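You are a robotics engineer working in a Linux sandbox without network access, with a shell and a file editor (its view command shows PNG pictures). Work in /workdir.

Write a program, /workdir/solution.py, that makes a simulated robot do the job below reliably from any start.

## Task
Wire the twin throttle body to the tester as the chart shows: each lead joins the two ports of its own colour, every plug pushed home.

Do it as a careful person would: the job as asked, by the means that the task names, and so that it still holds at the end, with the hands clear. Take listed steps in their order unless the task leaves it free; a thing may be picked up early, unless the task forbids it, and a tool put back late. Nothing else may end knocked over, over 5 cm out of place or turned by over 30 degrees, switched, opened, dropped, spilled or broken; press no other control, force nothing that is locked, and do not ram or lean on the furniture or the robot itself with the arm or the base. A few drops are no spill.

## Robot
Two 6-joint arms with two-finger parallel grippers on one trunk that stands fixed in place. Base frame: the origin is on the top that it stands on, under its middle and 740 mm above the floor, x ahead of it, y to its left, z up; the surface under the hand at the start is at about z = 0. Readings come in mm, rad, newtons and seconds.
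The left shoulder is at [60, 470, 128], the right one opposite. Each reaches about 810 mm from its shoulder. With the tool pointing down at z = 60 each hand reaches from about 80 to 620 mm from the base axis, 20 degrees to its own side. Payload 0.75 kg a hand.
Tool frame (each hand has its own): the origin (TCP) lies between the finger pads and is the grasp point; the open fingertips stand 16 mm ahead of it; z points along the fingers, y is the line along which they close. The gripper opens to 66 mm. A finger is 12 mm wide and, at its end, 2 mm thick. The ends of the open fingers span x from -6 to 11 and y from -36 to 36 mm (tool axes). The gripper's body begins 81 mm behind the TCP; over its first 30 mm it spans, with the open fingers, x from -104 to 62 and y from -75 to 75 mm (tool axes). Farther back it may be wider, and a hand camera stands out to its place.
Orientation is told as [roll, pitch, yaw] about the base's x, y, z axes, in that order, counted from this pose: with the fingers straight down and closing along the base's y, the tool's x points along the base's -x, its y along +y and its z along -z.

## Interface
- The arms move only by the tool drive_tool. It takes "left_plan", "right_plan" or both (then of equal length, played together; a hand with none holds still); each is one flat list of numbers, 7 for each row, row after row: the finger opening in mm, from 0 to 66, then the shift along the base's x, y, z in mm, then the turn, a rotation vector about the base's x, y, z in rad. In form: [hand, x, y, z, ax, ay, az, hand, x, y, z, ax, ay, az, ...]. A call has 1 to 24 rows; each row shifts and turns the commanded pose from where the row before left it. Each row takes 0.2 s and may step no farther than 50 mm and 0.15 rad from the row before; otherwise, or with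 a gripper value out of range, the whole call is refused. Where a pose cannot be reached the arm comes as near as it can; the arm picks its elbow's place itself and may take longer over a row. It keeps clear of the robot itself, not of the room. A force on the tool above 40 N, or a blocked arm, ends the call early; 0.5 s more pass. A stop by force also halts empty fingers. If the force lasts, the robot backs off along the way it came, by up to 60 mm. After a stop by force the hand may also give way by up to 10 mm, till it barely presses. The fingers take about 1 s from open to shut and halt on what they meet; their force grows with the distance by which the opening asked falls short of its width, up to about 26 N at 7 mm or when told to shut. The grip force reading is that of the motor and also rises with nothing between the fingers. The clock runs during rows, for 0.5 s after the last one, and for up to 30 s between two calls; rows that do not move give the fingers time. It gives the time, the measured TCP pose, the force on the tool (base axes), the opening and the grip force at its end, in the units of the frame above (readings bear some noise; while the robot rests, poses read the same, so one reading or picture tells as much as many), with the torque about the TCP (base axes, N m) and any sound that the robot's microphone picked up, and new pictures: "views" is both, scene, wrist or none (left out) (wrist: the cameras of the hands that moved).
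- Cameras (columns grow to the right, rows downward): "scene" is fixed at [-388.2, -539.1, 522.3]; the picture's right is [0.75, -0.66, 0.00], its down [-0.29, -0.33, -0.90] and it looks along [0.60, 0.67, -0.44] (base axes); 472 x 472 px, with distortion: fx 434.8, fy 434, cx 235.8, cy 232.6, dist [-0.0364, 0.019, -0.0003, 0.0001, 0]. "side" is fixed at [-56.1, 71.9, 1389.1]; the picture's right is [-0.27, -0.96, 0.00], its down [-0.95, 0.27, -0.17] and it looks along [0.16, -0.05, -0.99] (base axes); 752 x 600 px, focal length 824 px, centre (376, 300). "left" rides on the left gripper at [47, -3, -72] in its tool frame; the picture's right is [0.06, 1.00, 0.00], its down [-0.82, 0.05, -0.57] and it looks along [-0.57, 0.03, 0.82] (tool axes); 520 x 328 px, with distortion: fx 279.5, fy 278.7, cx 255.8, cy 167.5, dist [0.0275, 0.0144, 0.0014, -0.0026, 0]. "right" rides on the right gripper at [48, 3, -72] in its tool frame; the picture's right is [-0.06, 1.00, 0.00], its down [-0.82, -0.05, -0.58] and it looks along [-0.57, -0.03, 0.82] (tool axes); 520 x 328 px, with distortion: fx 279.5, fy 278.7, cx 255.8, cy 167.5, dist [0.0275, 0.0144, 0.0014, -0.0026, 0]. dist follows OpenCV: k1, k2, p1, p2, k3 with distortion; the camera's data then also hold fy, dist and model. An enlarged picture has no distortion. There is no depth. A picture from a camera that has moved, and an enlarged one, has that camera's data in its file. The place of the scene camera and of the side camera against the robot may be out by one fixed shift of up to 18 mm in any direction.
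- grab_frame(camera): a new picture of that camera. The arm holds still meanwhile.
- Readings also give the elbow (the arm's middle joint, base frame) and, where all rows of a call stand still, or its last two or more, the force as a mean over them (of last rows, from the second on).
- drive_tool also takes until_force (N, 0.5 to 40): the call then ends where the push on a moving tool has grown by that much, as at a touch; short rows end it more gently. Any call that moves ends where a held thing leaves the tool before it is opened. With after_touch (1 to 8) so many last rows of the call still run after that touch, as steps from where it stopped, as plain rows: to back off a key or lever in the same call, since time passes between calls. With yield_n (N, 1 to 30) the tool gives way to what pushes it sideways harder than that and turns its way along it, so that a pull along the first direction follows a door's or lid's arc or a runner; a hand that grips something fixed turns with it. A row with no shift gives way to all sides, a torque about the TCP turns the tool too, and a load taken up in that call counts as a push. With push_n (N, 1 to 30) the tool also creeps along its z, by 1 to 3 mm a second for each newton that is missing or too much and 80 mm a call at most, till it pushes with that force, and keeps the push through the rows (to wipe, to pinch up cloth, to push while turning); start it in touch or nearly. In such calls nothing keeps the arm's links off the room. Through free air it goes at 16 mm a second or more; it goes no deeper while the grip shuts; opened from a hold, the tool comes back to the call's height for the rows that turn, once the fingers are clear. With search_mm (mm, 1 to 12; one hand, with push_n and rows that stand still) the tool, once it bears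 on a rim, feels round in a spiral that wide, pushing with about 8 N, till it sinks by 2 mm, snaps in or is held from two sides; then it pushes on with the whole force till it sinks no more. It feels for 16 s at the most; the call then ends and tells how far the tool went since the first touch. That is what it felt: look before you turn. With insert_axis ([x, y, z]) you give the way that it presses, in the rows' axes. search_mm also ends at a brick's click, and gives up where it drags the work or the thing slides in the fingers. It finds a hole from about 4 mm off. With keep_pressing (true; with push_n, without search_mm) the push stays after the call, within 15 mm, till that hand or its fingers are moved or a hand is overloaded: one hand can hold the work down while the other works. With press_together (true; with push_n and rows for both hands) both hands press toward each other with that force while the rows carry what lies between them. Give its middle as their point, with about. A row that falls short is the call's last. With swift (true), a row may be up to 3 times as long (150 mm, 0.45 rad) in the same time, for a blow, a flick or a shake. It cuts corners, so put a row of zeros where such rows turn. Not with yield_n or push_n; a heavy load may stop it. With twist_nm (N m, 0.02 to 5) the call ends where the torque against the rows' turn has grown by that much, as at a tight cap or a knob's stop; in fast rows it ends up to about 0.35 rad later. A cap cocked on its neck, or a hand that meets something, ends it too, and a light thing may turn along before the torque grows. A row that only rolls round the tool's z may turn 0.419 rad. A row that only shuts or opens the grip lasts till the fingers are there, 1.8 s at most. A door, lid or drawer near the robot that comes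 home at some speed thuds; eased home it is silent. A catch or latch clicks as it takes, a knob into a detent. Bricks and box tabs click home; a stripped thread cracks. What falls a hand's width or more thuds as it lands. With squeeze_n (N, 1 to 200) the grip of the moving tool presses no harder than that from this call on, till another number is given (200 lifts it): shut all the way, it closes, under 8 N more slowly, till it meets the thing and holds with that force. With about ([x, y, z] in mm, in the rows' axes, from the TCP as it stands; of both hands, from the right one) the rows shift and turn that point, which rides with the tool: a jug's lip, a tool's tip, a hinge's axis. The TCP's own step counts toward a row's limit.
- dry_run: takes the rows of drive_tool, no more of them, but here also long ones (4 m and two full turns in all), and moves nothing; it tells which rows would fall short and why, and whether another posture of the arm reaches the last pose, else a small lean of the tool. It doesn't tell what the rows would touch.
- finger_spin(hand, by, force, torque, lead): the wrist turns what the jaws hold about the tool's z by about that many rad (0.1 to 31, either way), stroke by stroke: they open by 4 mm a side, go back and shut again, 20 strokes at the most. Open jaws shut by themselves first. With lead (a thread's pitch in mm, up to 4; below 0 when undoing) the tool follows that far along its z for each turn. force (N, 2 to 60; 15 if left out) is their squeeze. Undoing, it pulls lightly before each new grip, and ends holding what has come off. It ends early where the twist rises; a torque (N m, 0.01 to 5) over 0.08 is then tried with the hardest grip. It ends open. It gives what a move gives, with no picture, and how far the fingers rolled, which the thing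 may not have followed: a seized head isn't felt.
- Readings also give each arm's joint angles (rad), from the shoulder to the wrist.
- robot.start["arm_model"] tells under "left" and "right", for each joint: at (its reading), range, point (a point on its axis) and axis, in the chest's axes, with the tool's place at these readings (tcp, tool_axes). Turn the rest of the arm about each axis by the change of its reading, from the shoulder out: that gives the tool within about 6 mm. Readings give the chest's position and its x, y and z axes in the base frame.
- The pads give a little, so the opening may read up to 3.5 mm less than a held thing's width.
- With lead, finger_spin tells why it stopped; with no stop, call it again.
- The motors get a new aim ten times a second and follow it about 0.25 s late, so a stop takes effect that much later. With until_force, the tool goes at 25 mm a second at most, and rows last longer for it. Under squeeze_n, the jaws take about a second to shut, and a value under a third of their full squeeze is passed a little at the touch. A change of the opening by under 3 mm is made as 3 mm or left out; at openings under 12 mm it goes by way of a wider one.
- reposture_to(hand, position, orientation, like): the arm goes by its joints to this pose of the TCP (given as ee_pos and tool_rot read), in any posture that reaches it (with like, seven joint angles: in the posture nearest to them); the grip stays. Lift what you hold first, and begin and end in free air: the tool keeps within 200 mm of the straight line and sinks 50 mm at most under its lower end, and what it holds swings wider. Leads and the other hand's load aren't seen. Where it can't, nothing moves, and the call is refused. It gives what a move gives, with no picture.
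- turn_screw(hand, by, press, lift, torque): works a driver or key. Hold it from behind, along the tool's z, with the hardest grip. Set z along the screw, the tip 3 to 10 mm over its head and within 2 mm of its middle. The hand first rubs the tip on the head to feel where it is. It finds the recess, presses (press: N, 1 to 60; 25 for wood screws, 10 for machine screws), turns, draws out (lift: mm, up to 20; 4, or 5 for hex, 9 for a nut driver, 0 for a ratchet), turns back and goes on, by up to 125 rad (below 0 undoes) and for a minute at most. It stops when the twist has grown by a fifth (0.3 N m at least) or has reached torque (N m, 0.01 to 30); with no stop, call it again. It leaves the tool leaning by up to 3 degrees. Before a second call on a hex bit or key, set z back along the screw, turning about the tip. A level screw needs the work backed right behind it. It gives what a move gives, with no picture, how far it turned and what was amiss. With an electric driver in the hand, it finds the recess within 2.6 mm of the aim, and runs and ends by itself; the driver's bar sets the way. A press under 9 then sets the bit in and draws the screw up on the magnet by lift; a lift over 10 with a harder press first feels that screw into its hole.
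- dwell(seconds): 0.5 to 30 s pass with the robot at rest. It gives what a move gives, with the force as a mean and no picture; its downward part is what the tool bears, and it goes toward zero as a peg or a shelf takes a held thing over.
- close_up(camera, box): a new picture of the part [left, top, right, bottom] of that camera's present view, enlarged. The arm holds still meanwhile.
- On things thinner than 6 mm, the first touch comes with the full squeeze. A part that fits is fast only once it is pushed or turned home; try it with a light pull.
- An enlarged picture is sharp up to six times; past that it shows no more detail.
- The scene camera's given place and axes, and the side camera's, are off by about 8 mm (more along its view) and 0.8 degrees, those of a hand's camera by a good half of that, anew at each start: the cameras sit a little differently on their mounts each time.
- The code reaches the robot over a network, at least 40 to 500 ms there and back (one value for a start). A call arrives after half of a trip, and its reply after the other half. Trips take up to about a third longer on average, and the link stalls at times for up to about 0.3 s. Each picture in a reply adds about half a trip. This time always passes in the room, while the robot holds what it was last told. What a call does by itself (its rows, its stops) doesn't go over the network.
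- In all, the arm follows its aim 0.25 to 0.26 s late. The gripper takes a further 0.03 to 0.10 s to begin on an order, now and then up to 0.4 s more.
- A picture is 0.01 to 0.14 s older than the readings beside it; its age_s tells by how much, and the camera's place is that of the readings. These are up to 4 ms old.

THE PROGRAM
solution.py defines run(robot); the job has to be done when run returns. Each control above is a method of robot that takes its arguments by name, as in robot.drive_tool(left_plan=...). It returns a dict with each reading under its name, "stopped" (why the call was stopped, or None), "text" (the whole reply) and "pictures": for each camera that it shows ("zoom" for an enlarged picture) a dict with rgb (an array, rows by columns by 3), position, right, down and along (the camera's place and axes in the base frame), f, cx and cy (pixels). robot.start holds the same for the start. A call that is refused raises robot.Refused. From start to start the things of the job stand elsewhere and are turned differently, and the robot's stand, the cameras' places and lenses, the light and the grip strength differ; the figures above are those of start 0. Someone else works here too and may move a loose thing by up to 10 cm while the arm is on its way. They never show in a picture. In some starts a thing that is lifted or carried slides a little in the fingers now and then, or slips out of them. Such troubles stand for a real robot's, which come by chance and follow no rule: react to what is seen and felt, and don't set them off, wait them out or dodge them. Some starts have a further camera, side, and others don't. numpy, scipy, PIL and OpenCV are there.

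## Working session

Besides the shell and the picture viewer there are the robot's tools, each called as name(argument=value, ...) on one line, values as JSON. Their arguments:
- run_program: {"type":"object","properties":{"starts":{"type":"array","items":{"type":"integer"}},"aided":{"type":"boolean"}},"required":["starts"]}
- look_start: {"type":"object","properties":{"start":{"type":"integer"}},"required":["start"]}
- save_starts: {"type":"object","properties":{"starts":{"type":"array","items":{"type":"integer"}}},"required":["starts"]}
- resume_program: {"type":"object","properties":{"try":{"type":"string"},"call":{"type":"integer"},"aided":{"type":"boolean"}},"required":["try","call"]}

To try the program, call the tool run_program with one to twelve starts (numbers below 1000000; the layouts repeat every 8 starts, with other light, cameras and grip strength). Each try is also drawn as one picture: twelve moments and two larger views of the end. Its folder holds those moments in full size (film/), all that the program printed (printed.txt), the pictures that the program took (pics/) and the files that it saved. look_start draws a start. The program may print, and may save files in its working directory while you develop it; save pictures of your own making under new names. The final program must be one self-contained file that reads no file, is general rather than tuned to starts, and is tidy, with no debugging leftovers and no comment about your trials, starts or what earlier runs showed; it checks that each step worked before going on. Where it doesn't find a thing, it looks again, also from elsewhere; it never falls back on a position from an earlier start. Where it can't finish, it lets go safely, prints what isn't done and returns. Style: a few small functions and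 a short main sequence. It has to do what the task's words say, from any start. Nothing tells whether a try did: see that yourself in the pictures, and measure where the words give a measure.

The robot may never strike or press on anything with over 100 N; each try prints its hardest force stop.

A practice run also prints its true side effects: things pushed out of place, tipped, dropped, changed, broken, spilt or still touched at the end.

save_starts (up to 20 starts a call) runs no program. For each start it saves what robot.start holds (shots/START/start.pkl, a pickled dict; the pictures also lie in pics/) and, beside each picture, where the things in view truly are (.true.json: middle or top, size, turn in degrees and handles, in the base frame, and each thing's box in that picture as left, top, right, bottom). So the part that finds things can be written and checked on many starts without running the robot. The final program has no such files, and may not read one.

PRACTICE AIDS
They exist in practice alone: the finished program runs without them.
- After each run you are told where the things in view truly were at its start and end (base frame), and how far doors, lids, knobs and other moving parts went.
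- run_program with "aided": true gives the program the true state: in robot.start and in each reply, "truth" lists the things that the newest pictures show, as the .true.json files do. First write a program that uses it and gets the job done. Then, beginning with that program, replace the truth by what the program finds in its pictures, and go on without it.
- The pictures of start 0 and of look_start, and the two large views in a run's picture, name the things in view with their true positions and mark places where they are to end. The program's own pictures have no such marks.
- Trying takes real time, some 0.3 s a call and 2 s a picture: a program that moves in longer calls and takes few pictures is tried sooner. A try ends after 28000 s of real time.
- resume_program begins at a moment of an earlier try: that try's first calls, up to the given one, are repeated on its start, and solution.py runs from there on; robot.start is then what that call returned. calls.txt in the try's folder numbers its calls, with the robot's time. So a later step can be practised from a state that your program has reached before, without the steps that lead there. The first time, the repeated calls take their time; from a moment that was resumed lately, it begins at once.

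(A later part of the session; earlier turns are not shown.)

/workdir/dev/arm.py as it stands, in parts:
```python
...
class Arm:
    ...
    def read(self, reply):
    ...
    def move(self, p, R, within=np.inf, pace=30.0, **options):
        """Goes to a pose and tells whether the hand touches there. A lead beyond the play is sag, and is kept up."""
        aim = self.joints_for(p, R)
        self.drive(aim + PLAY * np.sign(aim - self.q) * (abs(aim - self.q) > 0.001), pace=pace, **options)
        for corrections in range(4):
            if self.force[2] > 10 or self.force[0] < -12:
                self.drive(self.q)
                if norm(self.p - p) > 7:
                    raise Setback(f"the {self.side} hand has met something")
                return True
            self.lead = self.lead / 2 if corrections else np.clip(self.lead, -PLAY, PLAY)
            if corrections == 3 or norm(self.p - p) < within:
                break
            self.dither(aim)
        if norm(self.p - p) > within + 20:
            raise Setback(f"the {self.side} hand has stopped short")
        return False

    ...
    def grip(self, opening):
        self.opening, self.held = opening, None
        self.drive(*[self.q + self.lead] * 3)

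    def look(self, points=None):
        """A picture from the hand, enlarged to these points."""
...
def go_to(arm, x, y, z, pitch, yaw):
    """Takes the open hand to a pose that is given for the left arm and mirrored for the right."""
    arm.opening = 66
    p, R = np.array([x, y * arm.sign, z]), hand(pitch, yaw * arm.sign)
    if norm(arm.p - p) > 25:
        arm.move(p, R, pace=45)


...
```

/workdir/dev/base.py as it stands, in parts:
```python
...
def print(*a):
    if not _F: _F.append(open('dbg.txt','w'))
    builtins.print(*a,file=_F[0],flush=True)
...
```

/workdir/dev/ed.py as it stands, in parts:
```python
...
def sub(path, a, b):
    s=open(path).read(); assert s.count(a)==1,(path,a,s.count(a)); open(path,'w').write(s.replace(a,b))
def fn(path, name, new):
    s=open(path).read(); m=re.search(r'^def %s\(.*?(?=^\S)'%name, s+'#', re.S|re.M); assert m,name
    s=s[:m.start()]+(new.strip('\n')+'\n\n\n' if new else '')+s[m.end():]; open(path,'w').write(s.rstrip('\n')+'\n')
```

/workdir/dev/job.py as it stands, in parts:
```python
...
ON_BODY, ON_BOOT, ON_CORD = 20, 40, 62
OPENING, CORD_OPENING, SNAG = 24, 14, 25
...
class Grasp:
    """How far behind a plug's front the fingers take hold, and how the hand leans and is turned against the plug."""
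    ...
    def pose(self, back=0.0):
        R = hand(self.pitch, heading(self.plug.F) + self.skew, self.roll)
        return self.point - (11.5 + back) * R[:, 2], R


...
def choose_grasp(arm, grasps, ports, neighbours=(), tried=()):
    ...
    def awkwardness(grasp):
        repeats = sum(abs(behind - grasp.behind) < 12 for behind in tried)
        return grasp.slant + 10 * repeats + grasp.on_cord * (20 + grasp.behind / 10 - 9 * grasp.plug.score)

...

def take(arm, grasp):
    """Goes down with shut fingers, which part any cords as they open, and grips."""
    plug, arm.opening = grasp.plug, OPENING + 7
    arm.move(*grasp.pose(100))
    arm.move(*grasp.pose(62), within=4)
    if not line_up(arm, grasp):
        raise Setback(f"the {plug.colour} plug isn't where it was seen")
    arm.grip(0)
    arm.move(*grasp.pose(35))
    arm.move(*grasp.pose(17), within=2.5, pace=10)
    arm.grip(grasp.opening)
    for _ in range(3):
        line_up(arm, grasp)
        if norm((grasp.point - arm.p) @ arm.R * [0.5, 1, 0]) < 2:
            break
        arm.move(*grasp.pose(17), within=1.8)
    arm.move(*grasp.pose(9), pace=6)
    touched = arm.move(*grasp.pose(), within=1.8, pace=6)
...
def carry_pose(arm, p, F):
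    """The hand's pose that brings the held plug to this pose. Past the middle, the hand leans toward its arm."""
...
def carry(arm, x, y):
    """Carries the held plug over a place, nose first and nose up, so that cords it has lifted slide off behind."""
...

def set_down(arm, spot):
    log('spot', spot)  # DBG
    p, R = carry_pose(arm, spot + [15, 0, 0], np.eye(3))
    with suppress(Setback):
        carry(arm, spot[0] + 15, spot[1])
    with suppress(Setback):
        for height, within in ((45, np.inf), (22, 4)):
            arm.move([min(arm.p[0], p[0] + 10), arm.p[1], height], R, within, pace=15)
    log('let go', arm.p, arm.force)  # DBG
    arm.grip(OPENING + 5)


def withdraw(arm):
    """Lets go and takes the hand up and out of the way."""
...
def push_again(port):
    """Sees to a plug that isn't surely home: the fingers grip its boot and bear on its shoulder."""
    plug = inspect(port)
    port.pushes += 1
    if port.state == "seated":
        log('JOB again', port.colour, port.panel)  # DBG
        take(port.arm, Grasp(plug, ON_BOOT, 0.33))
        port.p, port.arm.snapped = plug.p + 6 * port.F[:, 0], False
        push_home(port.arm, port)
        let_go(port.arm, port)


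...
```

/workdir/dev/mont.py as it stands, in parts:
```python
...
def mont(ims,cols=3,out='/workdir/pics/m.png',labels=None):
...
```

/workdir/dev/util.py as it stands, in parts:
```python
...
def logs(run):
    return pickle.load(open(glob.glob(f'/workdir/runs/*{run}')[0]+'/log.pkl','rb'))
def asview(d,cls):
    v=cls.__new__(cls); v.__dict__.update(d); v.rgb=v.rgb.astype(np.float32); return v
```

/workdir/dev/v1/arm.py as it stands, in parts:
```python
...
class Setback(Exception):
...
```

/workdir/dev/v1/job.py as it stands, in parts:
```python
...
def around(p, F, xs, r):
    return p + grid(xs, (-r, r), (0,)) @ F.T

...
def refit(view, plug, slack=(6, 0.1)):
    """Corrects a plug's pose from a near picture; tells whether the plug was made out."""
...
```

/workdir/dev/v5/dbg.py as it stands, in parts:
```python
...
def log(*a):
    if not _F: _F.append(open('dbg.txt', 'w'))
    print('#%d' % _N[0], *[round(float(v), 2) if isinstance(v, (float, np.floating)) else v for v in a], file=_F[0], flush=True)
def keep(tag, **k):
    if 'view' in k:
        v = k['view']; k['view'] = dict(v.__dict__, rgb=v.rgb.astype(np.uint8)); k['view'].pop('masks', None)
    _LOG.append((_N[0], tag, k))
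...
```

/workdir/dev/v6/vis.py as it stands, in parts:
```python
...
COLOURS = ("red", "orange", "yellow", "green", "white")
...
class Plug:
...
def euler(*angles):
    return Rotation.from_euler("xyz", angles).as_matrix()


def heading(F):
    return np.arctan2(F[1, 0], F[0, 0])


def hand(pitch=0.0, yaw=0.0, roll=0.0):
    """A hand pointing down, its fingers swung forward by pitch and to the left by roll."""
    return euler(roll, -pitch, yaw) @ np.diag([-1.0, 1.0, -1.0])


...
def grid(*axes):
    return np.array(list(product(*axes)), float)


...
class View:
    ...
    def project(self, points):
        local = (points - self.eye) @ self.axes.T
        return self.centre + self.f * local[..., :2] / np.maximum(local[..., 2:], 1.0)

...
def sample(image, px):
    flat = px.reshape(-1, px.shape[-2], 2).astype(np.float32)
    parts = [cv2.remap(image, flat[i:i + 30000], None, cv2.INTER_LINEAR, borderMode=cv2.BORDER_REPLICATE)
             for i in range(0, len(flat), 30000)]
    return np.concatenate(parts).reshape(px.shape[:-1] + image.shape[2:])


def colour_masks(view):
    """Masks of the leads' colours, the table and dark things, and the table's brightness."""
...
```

```bash
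cd /workdir/dev; cat > thread_stat.py <<'E'
import sys,re,glob
from util import *
from vis import *
rows=[];ims=[];lab=[]
def foreign(d,colour,xs):
    v=asview(d['view'],View); m=colour_masks(v)[0]; o=sum(m[c] for c in COLOURS if c!=colour)
    pts=d['p']+grid(xs,range(-5,6),(0,))@euler(0,-d['F'][2,0],heading(d['F'])).T+[0,0,8]
    return float(sample(o,v.project(pts)).mean()),v
for d in sorted(glob.glob('/workdir/runs/02[345]*')):
    run=d.split('/')[-1]; L=logs(run); P={}
    for n,t,x in L:
        if t=='plug': P[n]=x
    jobs=re.split(r'(?m)^(?=#\d+ JOB)',open(d+'/dbg.txt').read())[1:]
    for j in jobs:
        if 'CORD' in j or 'again' in j: continue
        colour=j.split()[2]; takes=[int(n) for n in re.findall(r'#(\d+) take',j)]; helds=[int(n) for n in re.findall(r'#(\d+) held',j)]
        if not re.search(r'#\d+ gap',j): continue
        sb=re.search(r'SETBACK (.*)',j); sb=sb[1] if sb else ''
        out='snag' if 'force on' in j and ('as was asked' in j or 'SETBACK stopped' in j) else 'left' if 'left the tool' in sb else sb.split()[-1] if sb else 'ok'
        a,_=foreign(P[takes[0]],colour,range(-30,-9)); b,v=foreign(P[takes[-1]],colour,range(-26,-5)); c,v2=foreign(P[helds[0]],colour,range(-20,10)) if helds else (-1,None)
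        rows.append((run[:3]+run[9:],takes[-1],colour,out,round(a,2),round(b,2),round(c,2)))
        if out in('snag','fingers'):
            for w in (v,v2):
                if w is not None: ims.append(cv2.resize(np.ascontiguousarray(w.rgb[:,100:420,::-1].astype(np.uint8)),(190,195),interpolation=cv2.INTER_AREA)); lab.append(rows[-1][0]+' %d'%takes[-1])
print(len(rows))
for r in rows:
    if r[3]!='ok' or r[5]>0.15 or r[6]>0.15: print(*r)
mont(ims,8,labels=lab)
E
python3 thread_stat.py
```

```text
270
02310 174 red ok 0.0 0.0 0.24
02310 275 yellow slipped 0.0 0.06 -1
02310 312 yellow ok 0.0 0.0 0.37
02316 165 yellow ok 0.0 0.0 0.36
02316 280 yellow ok 0.0 0.0 0.35
02316 957 white plug 0.16 0.32 -1
02318 52 orange ok 0.0 0.0 0.37
02318 164 red ok 0.0 0.0 0.26
02318 326 yellow ok 0.0 0.02 0.29
02319 50 orange ok 0.09 0.0 0.37
02319 104 orange ok 0.27 0.0 0.31
02319 201 red ok 0.0 0.0 0.34
02319 311 green ok 0.0 0.0 0.2
02319 420 yellow ok 0.0 0.0 0.34
02320 328 green ok 0.0 0.0 0.19
02320 543 orange ok 0.0 0.0 0.19
02321 172 green ok 0.0 0.0 0.24
02322 54 orange ok 0.0 0.0 0.35
02322 168 red ok 0.0 0.0 0.19
02322 275 yellow ok 0.0 0.0 0.18
02322 322 yellow ok 0.0 0.0 0.4
02322 435 green ok 0.0 0.0 0.4
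02323 634 yellow slipped 0.07 0.0 -1
0238 170 yellow ok 0.0 0.0 0.34
0238 232 yellow ok 0.0 0.01 0.38
0240 79 orange ok 0.0 0.0 0.16
0240 551 white snag 0.16 0.01 0.36
0241 248 yellow ok 0.0 0.0 0.17
0241 357 yellow plug 0.0 0.0 -1
0242 195 orange ok 0.0 0.0 0.35
0242 377 red slipped 0.0 0.0 -1
0242 593 green ok 0.0 0.0 0.36
0242 913 yellow snag 0.0 0.0 -1
0243 83 green ok 0.0 0.0 0.21
0243 327 orange ok 0.0 0.0 0.35
0243 398 orange ok 0.0 0.0 0.2
0243 587 red snag 0.0 0.0 0.18
0243 770 red ok 0.0 0.0 0.25
02517 582 orange ok 0.43 0.01 0.4
02524 108 orange ok 0.01 0.0 0.22
02524 163 yellow ok 0.0 0.0 0.35
02524 277 yellow ok 0.0 0.01 0.36
02524 403 white snag 0.02 0.0 0.17
02524 780 red slipped 0.0 0.0 -1
02525 52 yellow ok 0.0 0.0 0.29
02525 109 yellow ok 0.0 0.0 0.35
02525 303 green snag 0.11 0.0 0.33
02525 390 green ok 0.0 0.0 0.21
02525 512 green ok 0.42 0.0 0.23
02526 56 orange ok 0.0 0.0 0.32
02526 156 red ok 0.0 0.0 0.28
02526 290 yellow plug 0.0 0.0 -1
02526 345 yellow ok 0.0 0.0 0.39
02526 528 green ok 0.0 0.0 0.21
02527 58 orange ok 0.0 0.0 0.27
02527 105 orange ok 0.0 0.0 0.3
02527 201 red ok 0.0 0.0 0.34
02527 415 yellow ok 0.0 0.0 0.27
02528 172 yellow slipped 0.14 0.02 -1
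02528 217 yellow ok 0.0 0.0 0.2
02528 330 green ok 0.0 0.0 0.27
02528 381 green ok 0.0 0.0 0.19
02528 438 white left 0.0 0.0 -1
02528 596 orange ok 0.0 0.0 0.34
02529 134 yellow ok 0.0 0.0 0.39
02530 52 orange ok 0.0 0.0 0.31
02530 156 red ok 0.0 0.0 0.19
02530 331 yellow ok 0.0 0.0 0.36
02530 442 green ok 0.0 0.0 0.31
02531 174 green ok 0.0 0.0 0.19
02531 272 orange left 0.02 0.0 -1
02531 312 orange ok 0.0 0.0 0.31
02531 380 orange ok 0.0 0.0 0.23
02531 591 yellow snag 0.29 0.42 0.53
02531 644 yellow slipped 0.25 0.53 -1
02531 745 yellow fingers 0.0 0.02 0.21
02532 187 yellow ok 0.0 0.0 0.26
02533 259 green snag 0.0 0.0 0.01
02533 352 green slipped 0.0 0.0 0.08
02533 418 green ok 0.0 0.0 0.38
02533 473 orange ok 0.43 0.01 0.38
02533 519 orange ok 0.0 0.02 0.24
02535 117 orange ok 0.0 0.0 0.36
02535 399 green ok 0.0 0.0 0.22
```

View /workdir/pics/m.png

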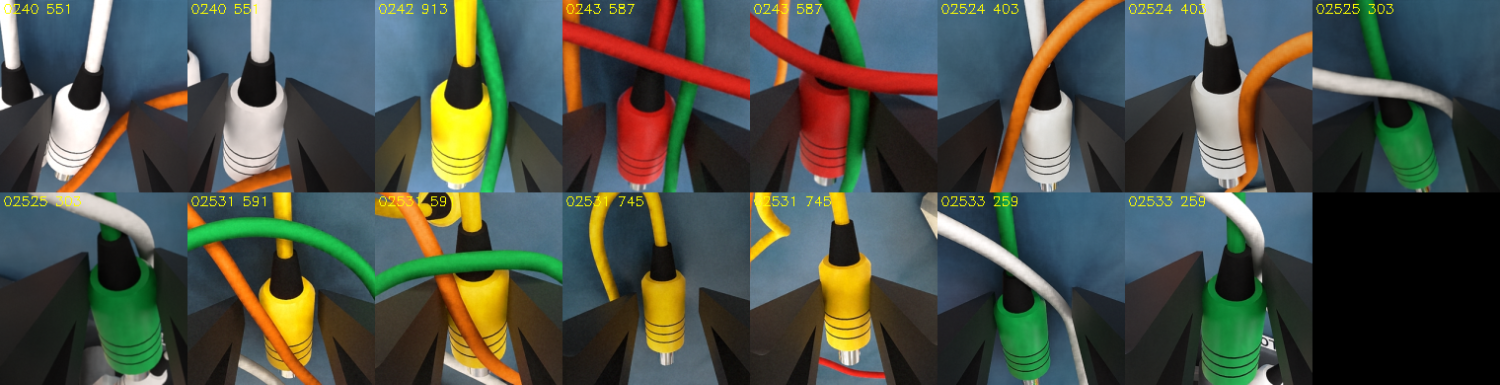

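```bash
cd /workdir/dev; cat > thread_stat.py <<'E'
import sys,re,glob
from util import *
from vis import *
rows=[];ims=[];lab=[]
def feats(v,colour,p,R,half):
    m=colour_masks(v)[0]; o=sum(m[c] for c in COLOURS if c!=colour); out=[]
    for zs in (range(-8,15,2),range(2,15,1)):
        pts=(p+grid(zs,np.arange(-half,half+.1,0.5),(0,))[:,::-1]@R.T).reshape(len(zs),-1,3)
        out.append(round(float((sample(o,v.project(pts)).sum(1)>=3).mean()),2))
    return out,pts
for d in sorted(glob.glob('/workdir/runs/02[345]*')):
    run=d.split('/')[-1]; L=logs(run); P={}
    for n,t,x in L:
        if t=='plug': P[n]=x
    jobs=re.split(r'(?m)^(?=#\d+ JOB)',open(d+'/dbg.txt').read())[1:]
    for j in jobs:
        if 'CORD' in j or 'again' in j: continue
        colour=j.split()[2]; takes=re.findall(r'#(\d+) take.* at \[([^\]]*)\]',j)
        if not re.search(r'#\d+ gap',j): continue
        g=[float(x) for x in re.search(r'grasp \[([^\]]*)\]',j)[1].split()]
        sb=re.search(r'SETBACK (.*)',j); sb=sb[1] if sb else ''
        out='snag' if 'force on' in j and ('as was asked' in j or 'SETBACK stopped' in j) else 'left' if 'left the tool' in sb else sb.split()[-1] if sb else 'ok'
        x=P[int(takes[-1][0])]; v=asview(x['view'],View); R=hand(g[1],heading(x['F']),g[2]); p=x['p']-20*x['F'][:,0]-R@np.array(takes[-1][1].split(),float)
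        f,pts=feats(v,colour,p,R,12)
        rows.append((run[:3]+run[9:],takes[-1][0],colour,out,*f))
        if max(f)>0.45 and out!='snag':
            im=np.ascontiguousarray(v.rgb[...,::-1].astype(np.uint8))
            for q in v.project(pts[[0,-1]][:,::6].reshape(-1,3)): cv2.circle(im,tuple(int(a) for a in q),2,(255,0,255),-1)
            ims.append(cv2.resize(im[:,100:420],(160,164),interpolation=cv2.INTER_AREA)); lab.append(rows[-1][0]+' '+takes[-1][0])
print(len(rows))
for r in rows:
    if r[3]=='snag' or max(r[4:])>0.3: print(*r)
mont(ims,8,labels=lab)
E
python3 thread_stat.py
```

```text
270
02310 275 yellow slipped 1.0 1.0
02316 957 white plug 1.0 1.0
02317 116 yellow ok 0.67 0.46
02318 326 yellow ok 0.42 0.23
02320 202 yellow ok 1.0 1.0
02323 568 yellow ok 1.0 1.0
02323 634 yellow slipped 1.0 1.0
0238 790 red ok 0.67 0.92
0240 276 yellow ok 0.42 0.15
0240 457 yellow ok 0.5 0.31
0240 551 white snag 1.0 1.0
0241 357 yellow plug 0.67 0.54
0241 743 white ok 0.67 0.46
0242 281 red ok 0.33 0.23
0242 913 yellow snag 1.0 1.0
0243 587 red snag 1.0 1.0
02517 54 yellow ok 0.5 0.15
02517 113 yellow ok 1.0 1.0
02524 403 white snag 1.0 1.0
02524 732 red ok 1.0 1.0
02525 109 yellow ok 0.83 0.69
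02525 303 green snag 0.0 0.0
02528 172 yellow slipped 1.0 1.0
02528 217 yellow ok 0.5 0.15
02528 596 orange ok 0.33 0.08
02531 591 yellow snag 1.0 1.0
02531 644 yellow slipped 1.0 1.0
02531 694 yellow ok 0.42 0.08
02531 745 yellow fingers 0.5 0.23
02531 799 yellow ok 0.42 0.15
02533 53 yellow ok 0.58 0.31
02533 102 yellow ok 1.0 1.0
02533 259 green snag 1.0 1.0
02533 290 green ok 0.58 0.31
```

View /workdir/pics/m.png

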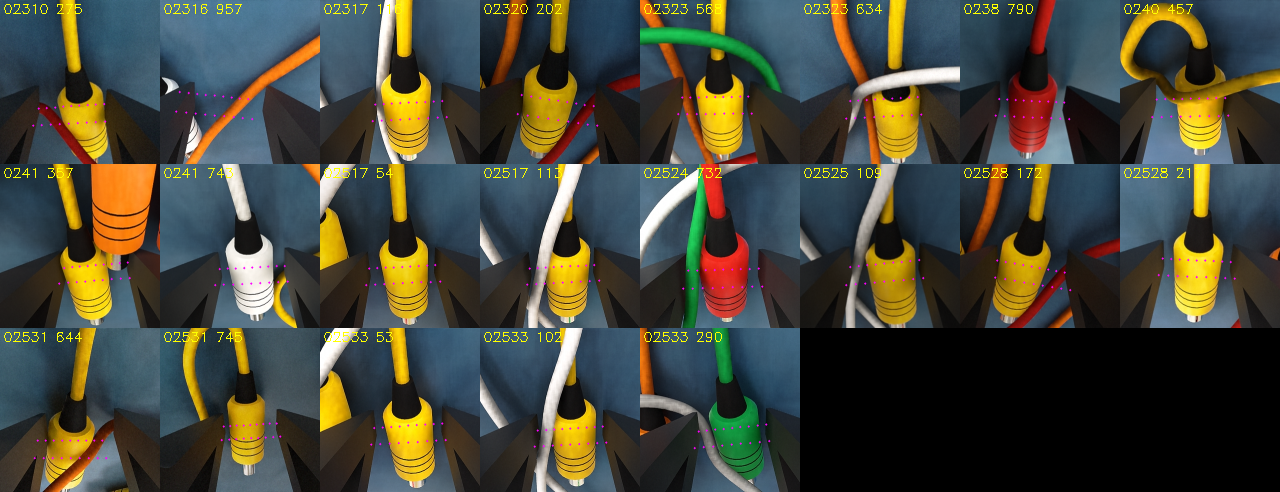

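```bash
cd /workdir/dev; for a in "17 150 253" "17 522 550" "24 215 240" "29 536 614" "35 505 526"; do set -- $a; sh seg.sh 025_start$1 $2 $3 'grasp| cord |down|gap|SETB' 105 | sed "s/^/$1/"; done; cat > lines.py <<'E'
import sys
from util import *
from vis import *
ims=[];lab=[]
for spec in sys.argv[1:]:
    run,a,b=spec.split(':'); S=[(n,d) for n,t,d in logs(run) if t=='line' and int(a)<=n<=int(b)]
    for n,d in (S[0],S[-1]):
        ims.append(cv2.resize(np.ascontiguousarray(d['view']['rgb'][:,100:420,::-1]),(190,195),interpolation=cv2.INTER_AREA)); lab.append(run[-2:]+' %d'%n)
mont(ims,8,labels=lab)
E
python3 lines.py 025_start17:150:176 025_start17:190:211 025_start17:229:253 025_start17:522:550 025_start24:215:240 025_start29:536:572 025_start29:590:614 025_start35:505:526
```

```text
17#156 grasp [54. 0.52 0. 0.4 ] 26.02 [ 284.67 -345.06 13.83] [-67.7 9.9] 0.92
17#159 cord 0.75 32 at [ 0.15 3.29 74.92] [-0.6 1.9 3.2]
17#167 cord 6.5 11 at [ 0.83 -0.19 28.91] [0.6 0.2 0.3]
17#170 cord 8.0 9 at [ 0.35 -1.3 28.34] [-1.7 -0.7 0.1]
17#172 cord 6.5 7 at [-0.33 0.01 27.59] [-2.4 -4.6 0.6]
17#176 SETBACK the right hand has met something
17#198 grasp [78. 0.35 0.36 0. ] 32.02 [ 284.35 -328.54 13.49] [-89.59 6.62] 0.91
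17#202 cord 0.19 43 at [ 1.36 3.41 72.62] [ 1.4 2.7 -1.6]
17#208 cord 0.03 20 at [-0.55 0.62 27.72] [-1.3 -0.8 0. ]
17#211 SETBACK the right hand has met something
17#237 grasp [86. 0.35 0. 0.4 ] 36.6 [ 284.33 -333.98 7.87] [-81.07 -0.22] 0.96
17#240 cord -2.5 25 at [ 1.14 1.94 76.34] [-1. 0.8 2.1]
17#245 cord -1.0 30 at [-0.35 2.83 26.89] [-0.2 1.9 2.4]
17#251 down False [-0.12 0.52 6.66] [ 252.79 -267.09 24.77] [-1.1 -0.1 1.4]
17#252 gap 0.0
17#253 SETBACK the fingers missed the white plug
17#530 grasp [54. 0.35 0. 0. ] 21.24 [ 263.3 -145.28 11.61] [25.14 -2.03] 0.83
17#533 cord -1.58 20 at [ 1. -0.55 71.66] [0.3 1.3 2.4]
17#538 cord -5.0 7 at [-1.09 1.72 28.05] [-0.7 -0.8 2. ]
17#543 cord 0.0 7 at [-2.1 1.33 28.25] [-0.5 1.7 -1.2]
17#548 down False [ 1.28 -0.33 10.13] [ 216.6 -173.57 11.37] [-1.6 -1.5 10. ]
17#549 gap 0.0
17#550 SETBACK the fingers missed the orange plug
24#223 grasp [54. 0.35 0. 0. ] 16.64 [ 124.5 -139.2 12.06] [ 0.23 -2.3 ] 0.88
24#226 cord -0.75 10 at [ 1.82 1.11 74.03] [0.2 1.9 2.6]
24#234 cord 0.0 7 at [-0.54 0.88 27.42] [-0.3 -0.8 -1.6]
24#238 down False [ 0.37 -1.27 11.42] [ 70.71 -140.17 8.25] [-1.8 1.6 6.4]
24#239 gap 0.0
24#240 SETBACK the fingers missed the white plug
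29#544 grasp [54. 0.35 0. -0.4 ] 20.63 [265.94 -49.56 7.1 ] [ 21.18 -27.19] 0.81
29#549 cord -2.25 10 at [ 1.58 0.73 76.46] [ 0.4 -4.8 2.3]
29#557 cord 0.61 9 at [-0.81 -2.7 25. ] [ 0.3 -3.7 -0.5]
29#562 cord 0.0 8 at [ 0.44 2.43 31.13] [ 1.5 -5.9 0.4]
29#564 cord 2.25 8 at [-0.16 -0.2 29.37] [ 0.9 -8. 0.4]
29#570 down False [-1.65 -0.62 8.5 ] [221.28 -67.01 27.89] [-2.7 5.4 0.6]
29#571 gap 0.0
29#572 SETBACK the fingers missed the orange plug
29#598 grasp [78. 0.35 0. 0. ] 21.23 [266.59 -63.27 6.21] [ 10.61 -15.71] 0.89
29#601 cord 3.75 10 at [ 2.65 0.45 75.18] [ 0.5 -2.3 2. ]
29#606 cord None 0 at [-2.22 0.11 28.91] [ 1.2 -16.9 -0.9]
29#612 down False [0.25 0.09 9.52] [192.56 -78.93 12.47] [-1.8 15.7 -0.3]
29#613 gap 0.0
29#614 SETBACK the fingers missed the orange plug
35#513 grasp [54. 0.7 0. 0. ] 25.46 [ 257.68 -192.25 13.67] [-51.35 -0.48] 0.94
35#516 cord 0.25 8 at [ 2.72 0.52 73.65] [-0.9 0.8 2.8]
35#521 cord 0.65 10 at [-1.25 1.2 26.7 ] [-2. 0.4 2.4]
35#524 down True [ 0.08 0.96 15.25] [ 223.74 -150.28 11.07] [-2.3 5.5 4.8]
35#525 gap 0.0
35#526 SETBACK the fingers missed the yellow plug
```

View /workdir/pics/m.png

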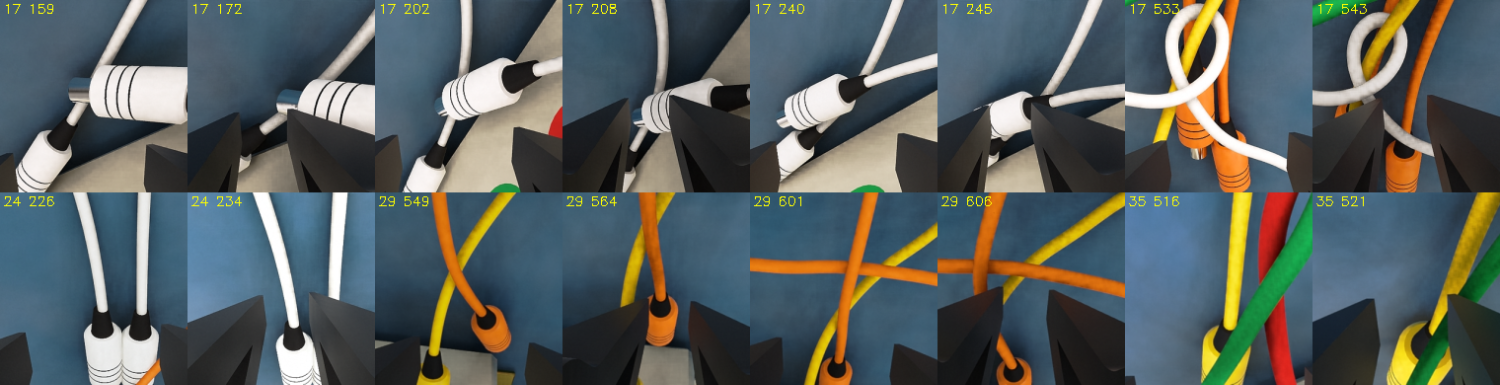

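```bash
cd /workdir/dev; python3 - <<'E'
from ed import sub, fn
fn('job.py','line_up','''
def close_look(arm, grasp):
    return arm.look(around(grasp.point, grasp.plug.F, (-35, min(grasp.behind, ON_BOOT) + 20), 22))


def line_up(view, grasp):
    """Corrects by a picture where the plug or its cord lies; tells whether it was made out."""
    plug, shifts = grasp.plug, np.arange(-13, 13.1, 0.5)
    if not grasp.on_cord:
        seen = refit(view, plug); log('take', plug.p, np.degrees([heading(plug.F), plug.F[2, 0]]), plug.score); return seen  # DBG
        return refit(view, plug)
    across = plug.p - grasp.behind * plug.F[:, 0] + np.outer(shifts, plug.F[:, 1])
    hits = shifts[sample(colour_masks(view)[0][plug.colour], view.project(across)) > 0.5]
    keep('line', view=view); log('cord', hits[abs(hits - min(hits, key=abs)) < 6].mean() if len(hits) else None, len(hits))  # DBG
    if len(hits):
        plug.p = plug.p + plug.F[:, 1] * hits[abs(hits - min(hits, key=abs)) < 6].mean()
    return len(hits) > 0


def reach_for(arm, grasp):
    """Goes down with shut fingers, which part any cords as they open. Gives a picture of what lies between them."""
    arm.opening = OPENING + 7
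    arm.move(*grasp.pose(100))
    arm.move(*grasp.pose(62), within=4)
    if not line_up(close_look(arm, grasp), grasp):
        raise Setback(f"the {grasp.plug.colour} plug isn't where it was seen")
    arm.grip(0)
    arm.move(*grasp.pose(35))
    arm.move(*grasp.pose(17), within=2.5, pace=10)
    arm.grip(grasp.opening)
    for _ in range(3):
        line_up(close_look(arm, grasp), grasp)
        if norm((grasp.point - arm.p) @ arm.R * [0.5, 1, 0]) < 2:
            break
        arm.move(*grasp.pose(17), within=1.8)
    arm.move(*grasp.pose(9), pace=6)
    touched = arm.move(*grasp.pose(), within=1.8, pace=6)
    for deeper in (3.5, 7) if grasp.on_cord else ():
        touched = touched or arm.move(*grasp.pose(-deeper), pace=6)
    log('down', touched, (grasp.point - arm.p) @ arm.R, grasp.point, arm.force)  # DBG
    view = close_look(arm, grasp)
    line_up(view, grasp)
    return view


def stray_cord(arm, view, colour):
    """Whether a cord of another colour runs between the open fingers."""
    masks = colour_masks(view)[0]
    rows = np.array([grid((0,), np.linspace(-0.5, 0.5, 49) * arm.opening, (z,)) for z in range(-8, 15, 2)])
    foreign = sample(sum(masks[other] for other in COLOURS if other != colour), view.project(arm.p + rows @ arm.R.T))
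    log('stray', np.mean(foreign.mean(1) * arm.opening > 1.5))  # DBG
    return np.mean(foreign.mean(1) * arm.opening > 1.5) > 0.8
''')
fn('job.py','take','''
def take(arm, grasp):
    plug = grasp.plug
    arm.grip(0)
    log('gap', arm.gap)  # DBG
    if not (1.2 if grasp.on_cord else 3.8) < arm.gap < 17:
        arm.grip(grasp.opening + 5)
        raise Setback(f"the fingers missed the {plug.colour} plug")
    arm.held = Plug(plug.colour, (plug.p - arm.p) @ arm.R * [1, 0, 1], arm.R.T @ plug.F @ euler(0, 0, grasp.skew))
''')
sub('job.py','''        take(arm, grasp)
    except Setback:''','''        if stray_cord(arm, reach_for(arm, grasp), plug.colour) and len(port.misses) < 4:
            raise Setback(f"another cord lies with the {plug.colour} one between the fingers")
        take(arm, grasp)
    except Setback:''')
sub('job.py',"        take(port.arm, Grasp(plug, ON_BOOT, 0.33))\n","        grasp = Grasp(plug, ON_BOOT, 0.33)\n        reach_for(port.arm, grasp)\n        take(port.arm, grasp)\n")
sub('job.py',"grasp.slant + 10 * repeats","grasp.slant + 18 * repeats")
fn('job.py','set_down','''
def set_down(arm, spot):
    """Lays the held plug at this spot or, if its lead snags on the way, where it has got to."""
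    log('spot', spot)  # DBG
    _, R = carry_pose(arm, spot, np.eye(3))
    with suppress(Setback):
        carry(arm, spot[0] + 15, spot[1])
    with suppress(Setback):
        for height, within in ((45, np.inf), (22, 4)):
            arm.move([min(arm.p[0], 200), arm.p[1], height], R, within, pace=15, until_force=SNAG)
    log('let go', arm.p, arm.force)  # DBG
    arm.grip(OPENING + 5)
''')
sub('arm.py',"if self.force[2] > 10 or self.force[0] < -12:","if self.force[2] > 10 or self.force[0] < -12 or norm(self.force) > 28:")
sub('arm.py','''    if norm(arm.p - p) > 25:
        arm.move(p, R, pace=45)''','''    if norm(arm.p - p) > 25:
        arm.move(p, R, pace=45 if arm.p[2] > 145 else 22)''')
E
sh mk.sh; sed -n '/^def pick/,/^def held_plug/p;/^def withdraw/,/^def push_again/p' job.py
```

```text
def pick(arm, plug, port, ports):
    """Takes a plug up by its body, or by its cord where the body can't be made out or got at."""
    at, grasp = plug.middle, None
    tried = [behind for place, behind in port.misses if norm(place - at) < 25]
    try:
        plug, neighbours = sight(arm, plug, ports)
        on_body = grasps_at(plug, ON_BODY) if plug.score > 0.52 else []
        grasp, cost = choose_grasp(arm, on_body, ports, neighbours, tried)
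        if cost > 17:
            log('body cost', cost)  # DBG
            grasp, cost = choose_grasp(arm, on_body + cord_grasps(arm, plug), ports, neighbours, tried)
        log('grasp', np.array([grasp.behind, grasp.pitch, grasp.roll, grasp.skew]) if grasp else None, cost, plug.p, np.degrees([heading(plug.F), plug.F[2, 0]]), plug.score)  # DBG
        if not grasp:
            raise Setback(f"the hand can't get at the {plug.colour} plug")
        if grasp.on_cord: log('CORD%d' % grasp.behind)  # DBG
        if stray_cord(arm, reach_for(arm, grasp), plug.colour) and len(port.misses) < 4:
            raise Setback(f"another cord lies with the {plug.colour} one between the fingers")
        take(arm, grasp)
    except Setback:
        port.misses.append((at, grasp.behind if grasp else 0))
        raise
    port.misses.clear()
    lift_out(arm, ports)


def held_plug(arm):
def withdraw(arm):
    """Lets go and takes the hand up and out of the way."""
    for _ in range(3):
        with suppress(Setback):
            if arm.held:
                arm.grip(OPENING + 5)
            if arm.p[2] < 110:
                arm.move(arm.p - arm.R[:, 2] * (130 - arm.p[2]), arm.R)
            go_to(arm, *LOOKOUTS[0])
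            return


# ---------------------------------------------------------------- the job

def plug_in(arms, ports):
    """Brings one more plug to its port or, if it can't go there straight, to a free spot on the way."""
    views, plugs = scan(arms, ports)
    plug, port = next_job(plugs, ports)
    plugs.remove(plug)
    port.tries += 1
    arm = choose_arm(arms, plug, port, ports)
    log('JOB', plug.colour, plug.middle, port.panel, port.p[1], arm.side)  # DBG
    try:
        pick(arm, plug, port, ports)
        if arm.gap > 12 and serves(arm, port):
            enter(arm, port, ports)
            push_home(arm, port)
            let_go(arm, port)
    except Setback as trouble:  # DBG
        log('SETBACK', trouble); trouble.logged = True; raise  # DBG
    finally:
        if arm.held and arm.gap > 1.2 and arm.p[2] > 45:
            arm.move([min(arm.p[0], port.p[0] - 60), *arm.p[1:]], arm.R, pace=15)
            set_down(arm, free_spot(views, plugs, ports, port, arm))


def push_again(port):
```

```bash
cd /workdir/dev; mkdir -p v7; cp vis.py arm.py job.py v7/; cd ..; python3 -c "import solution"
```

```text
(no output)
```

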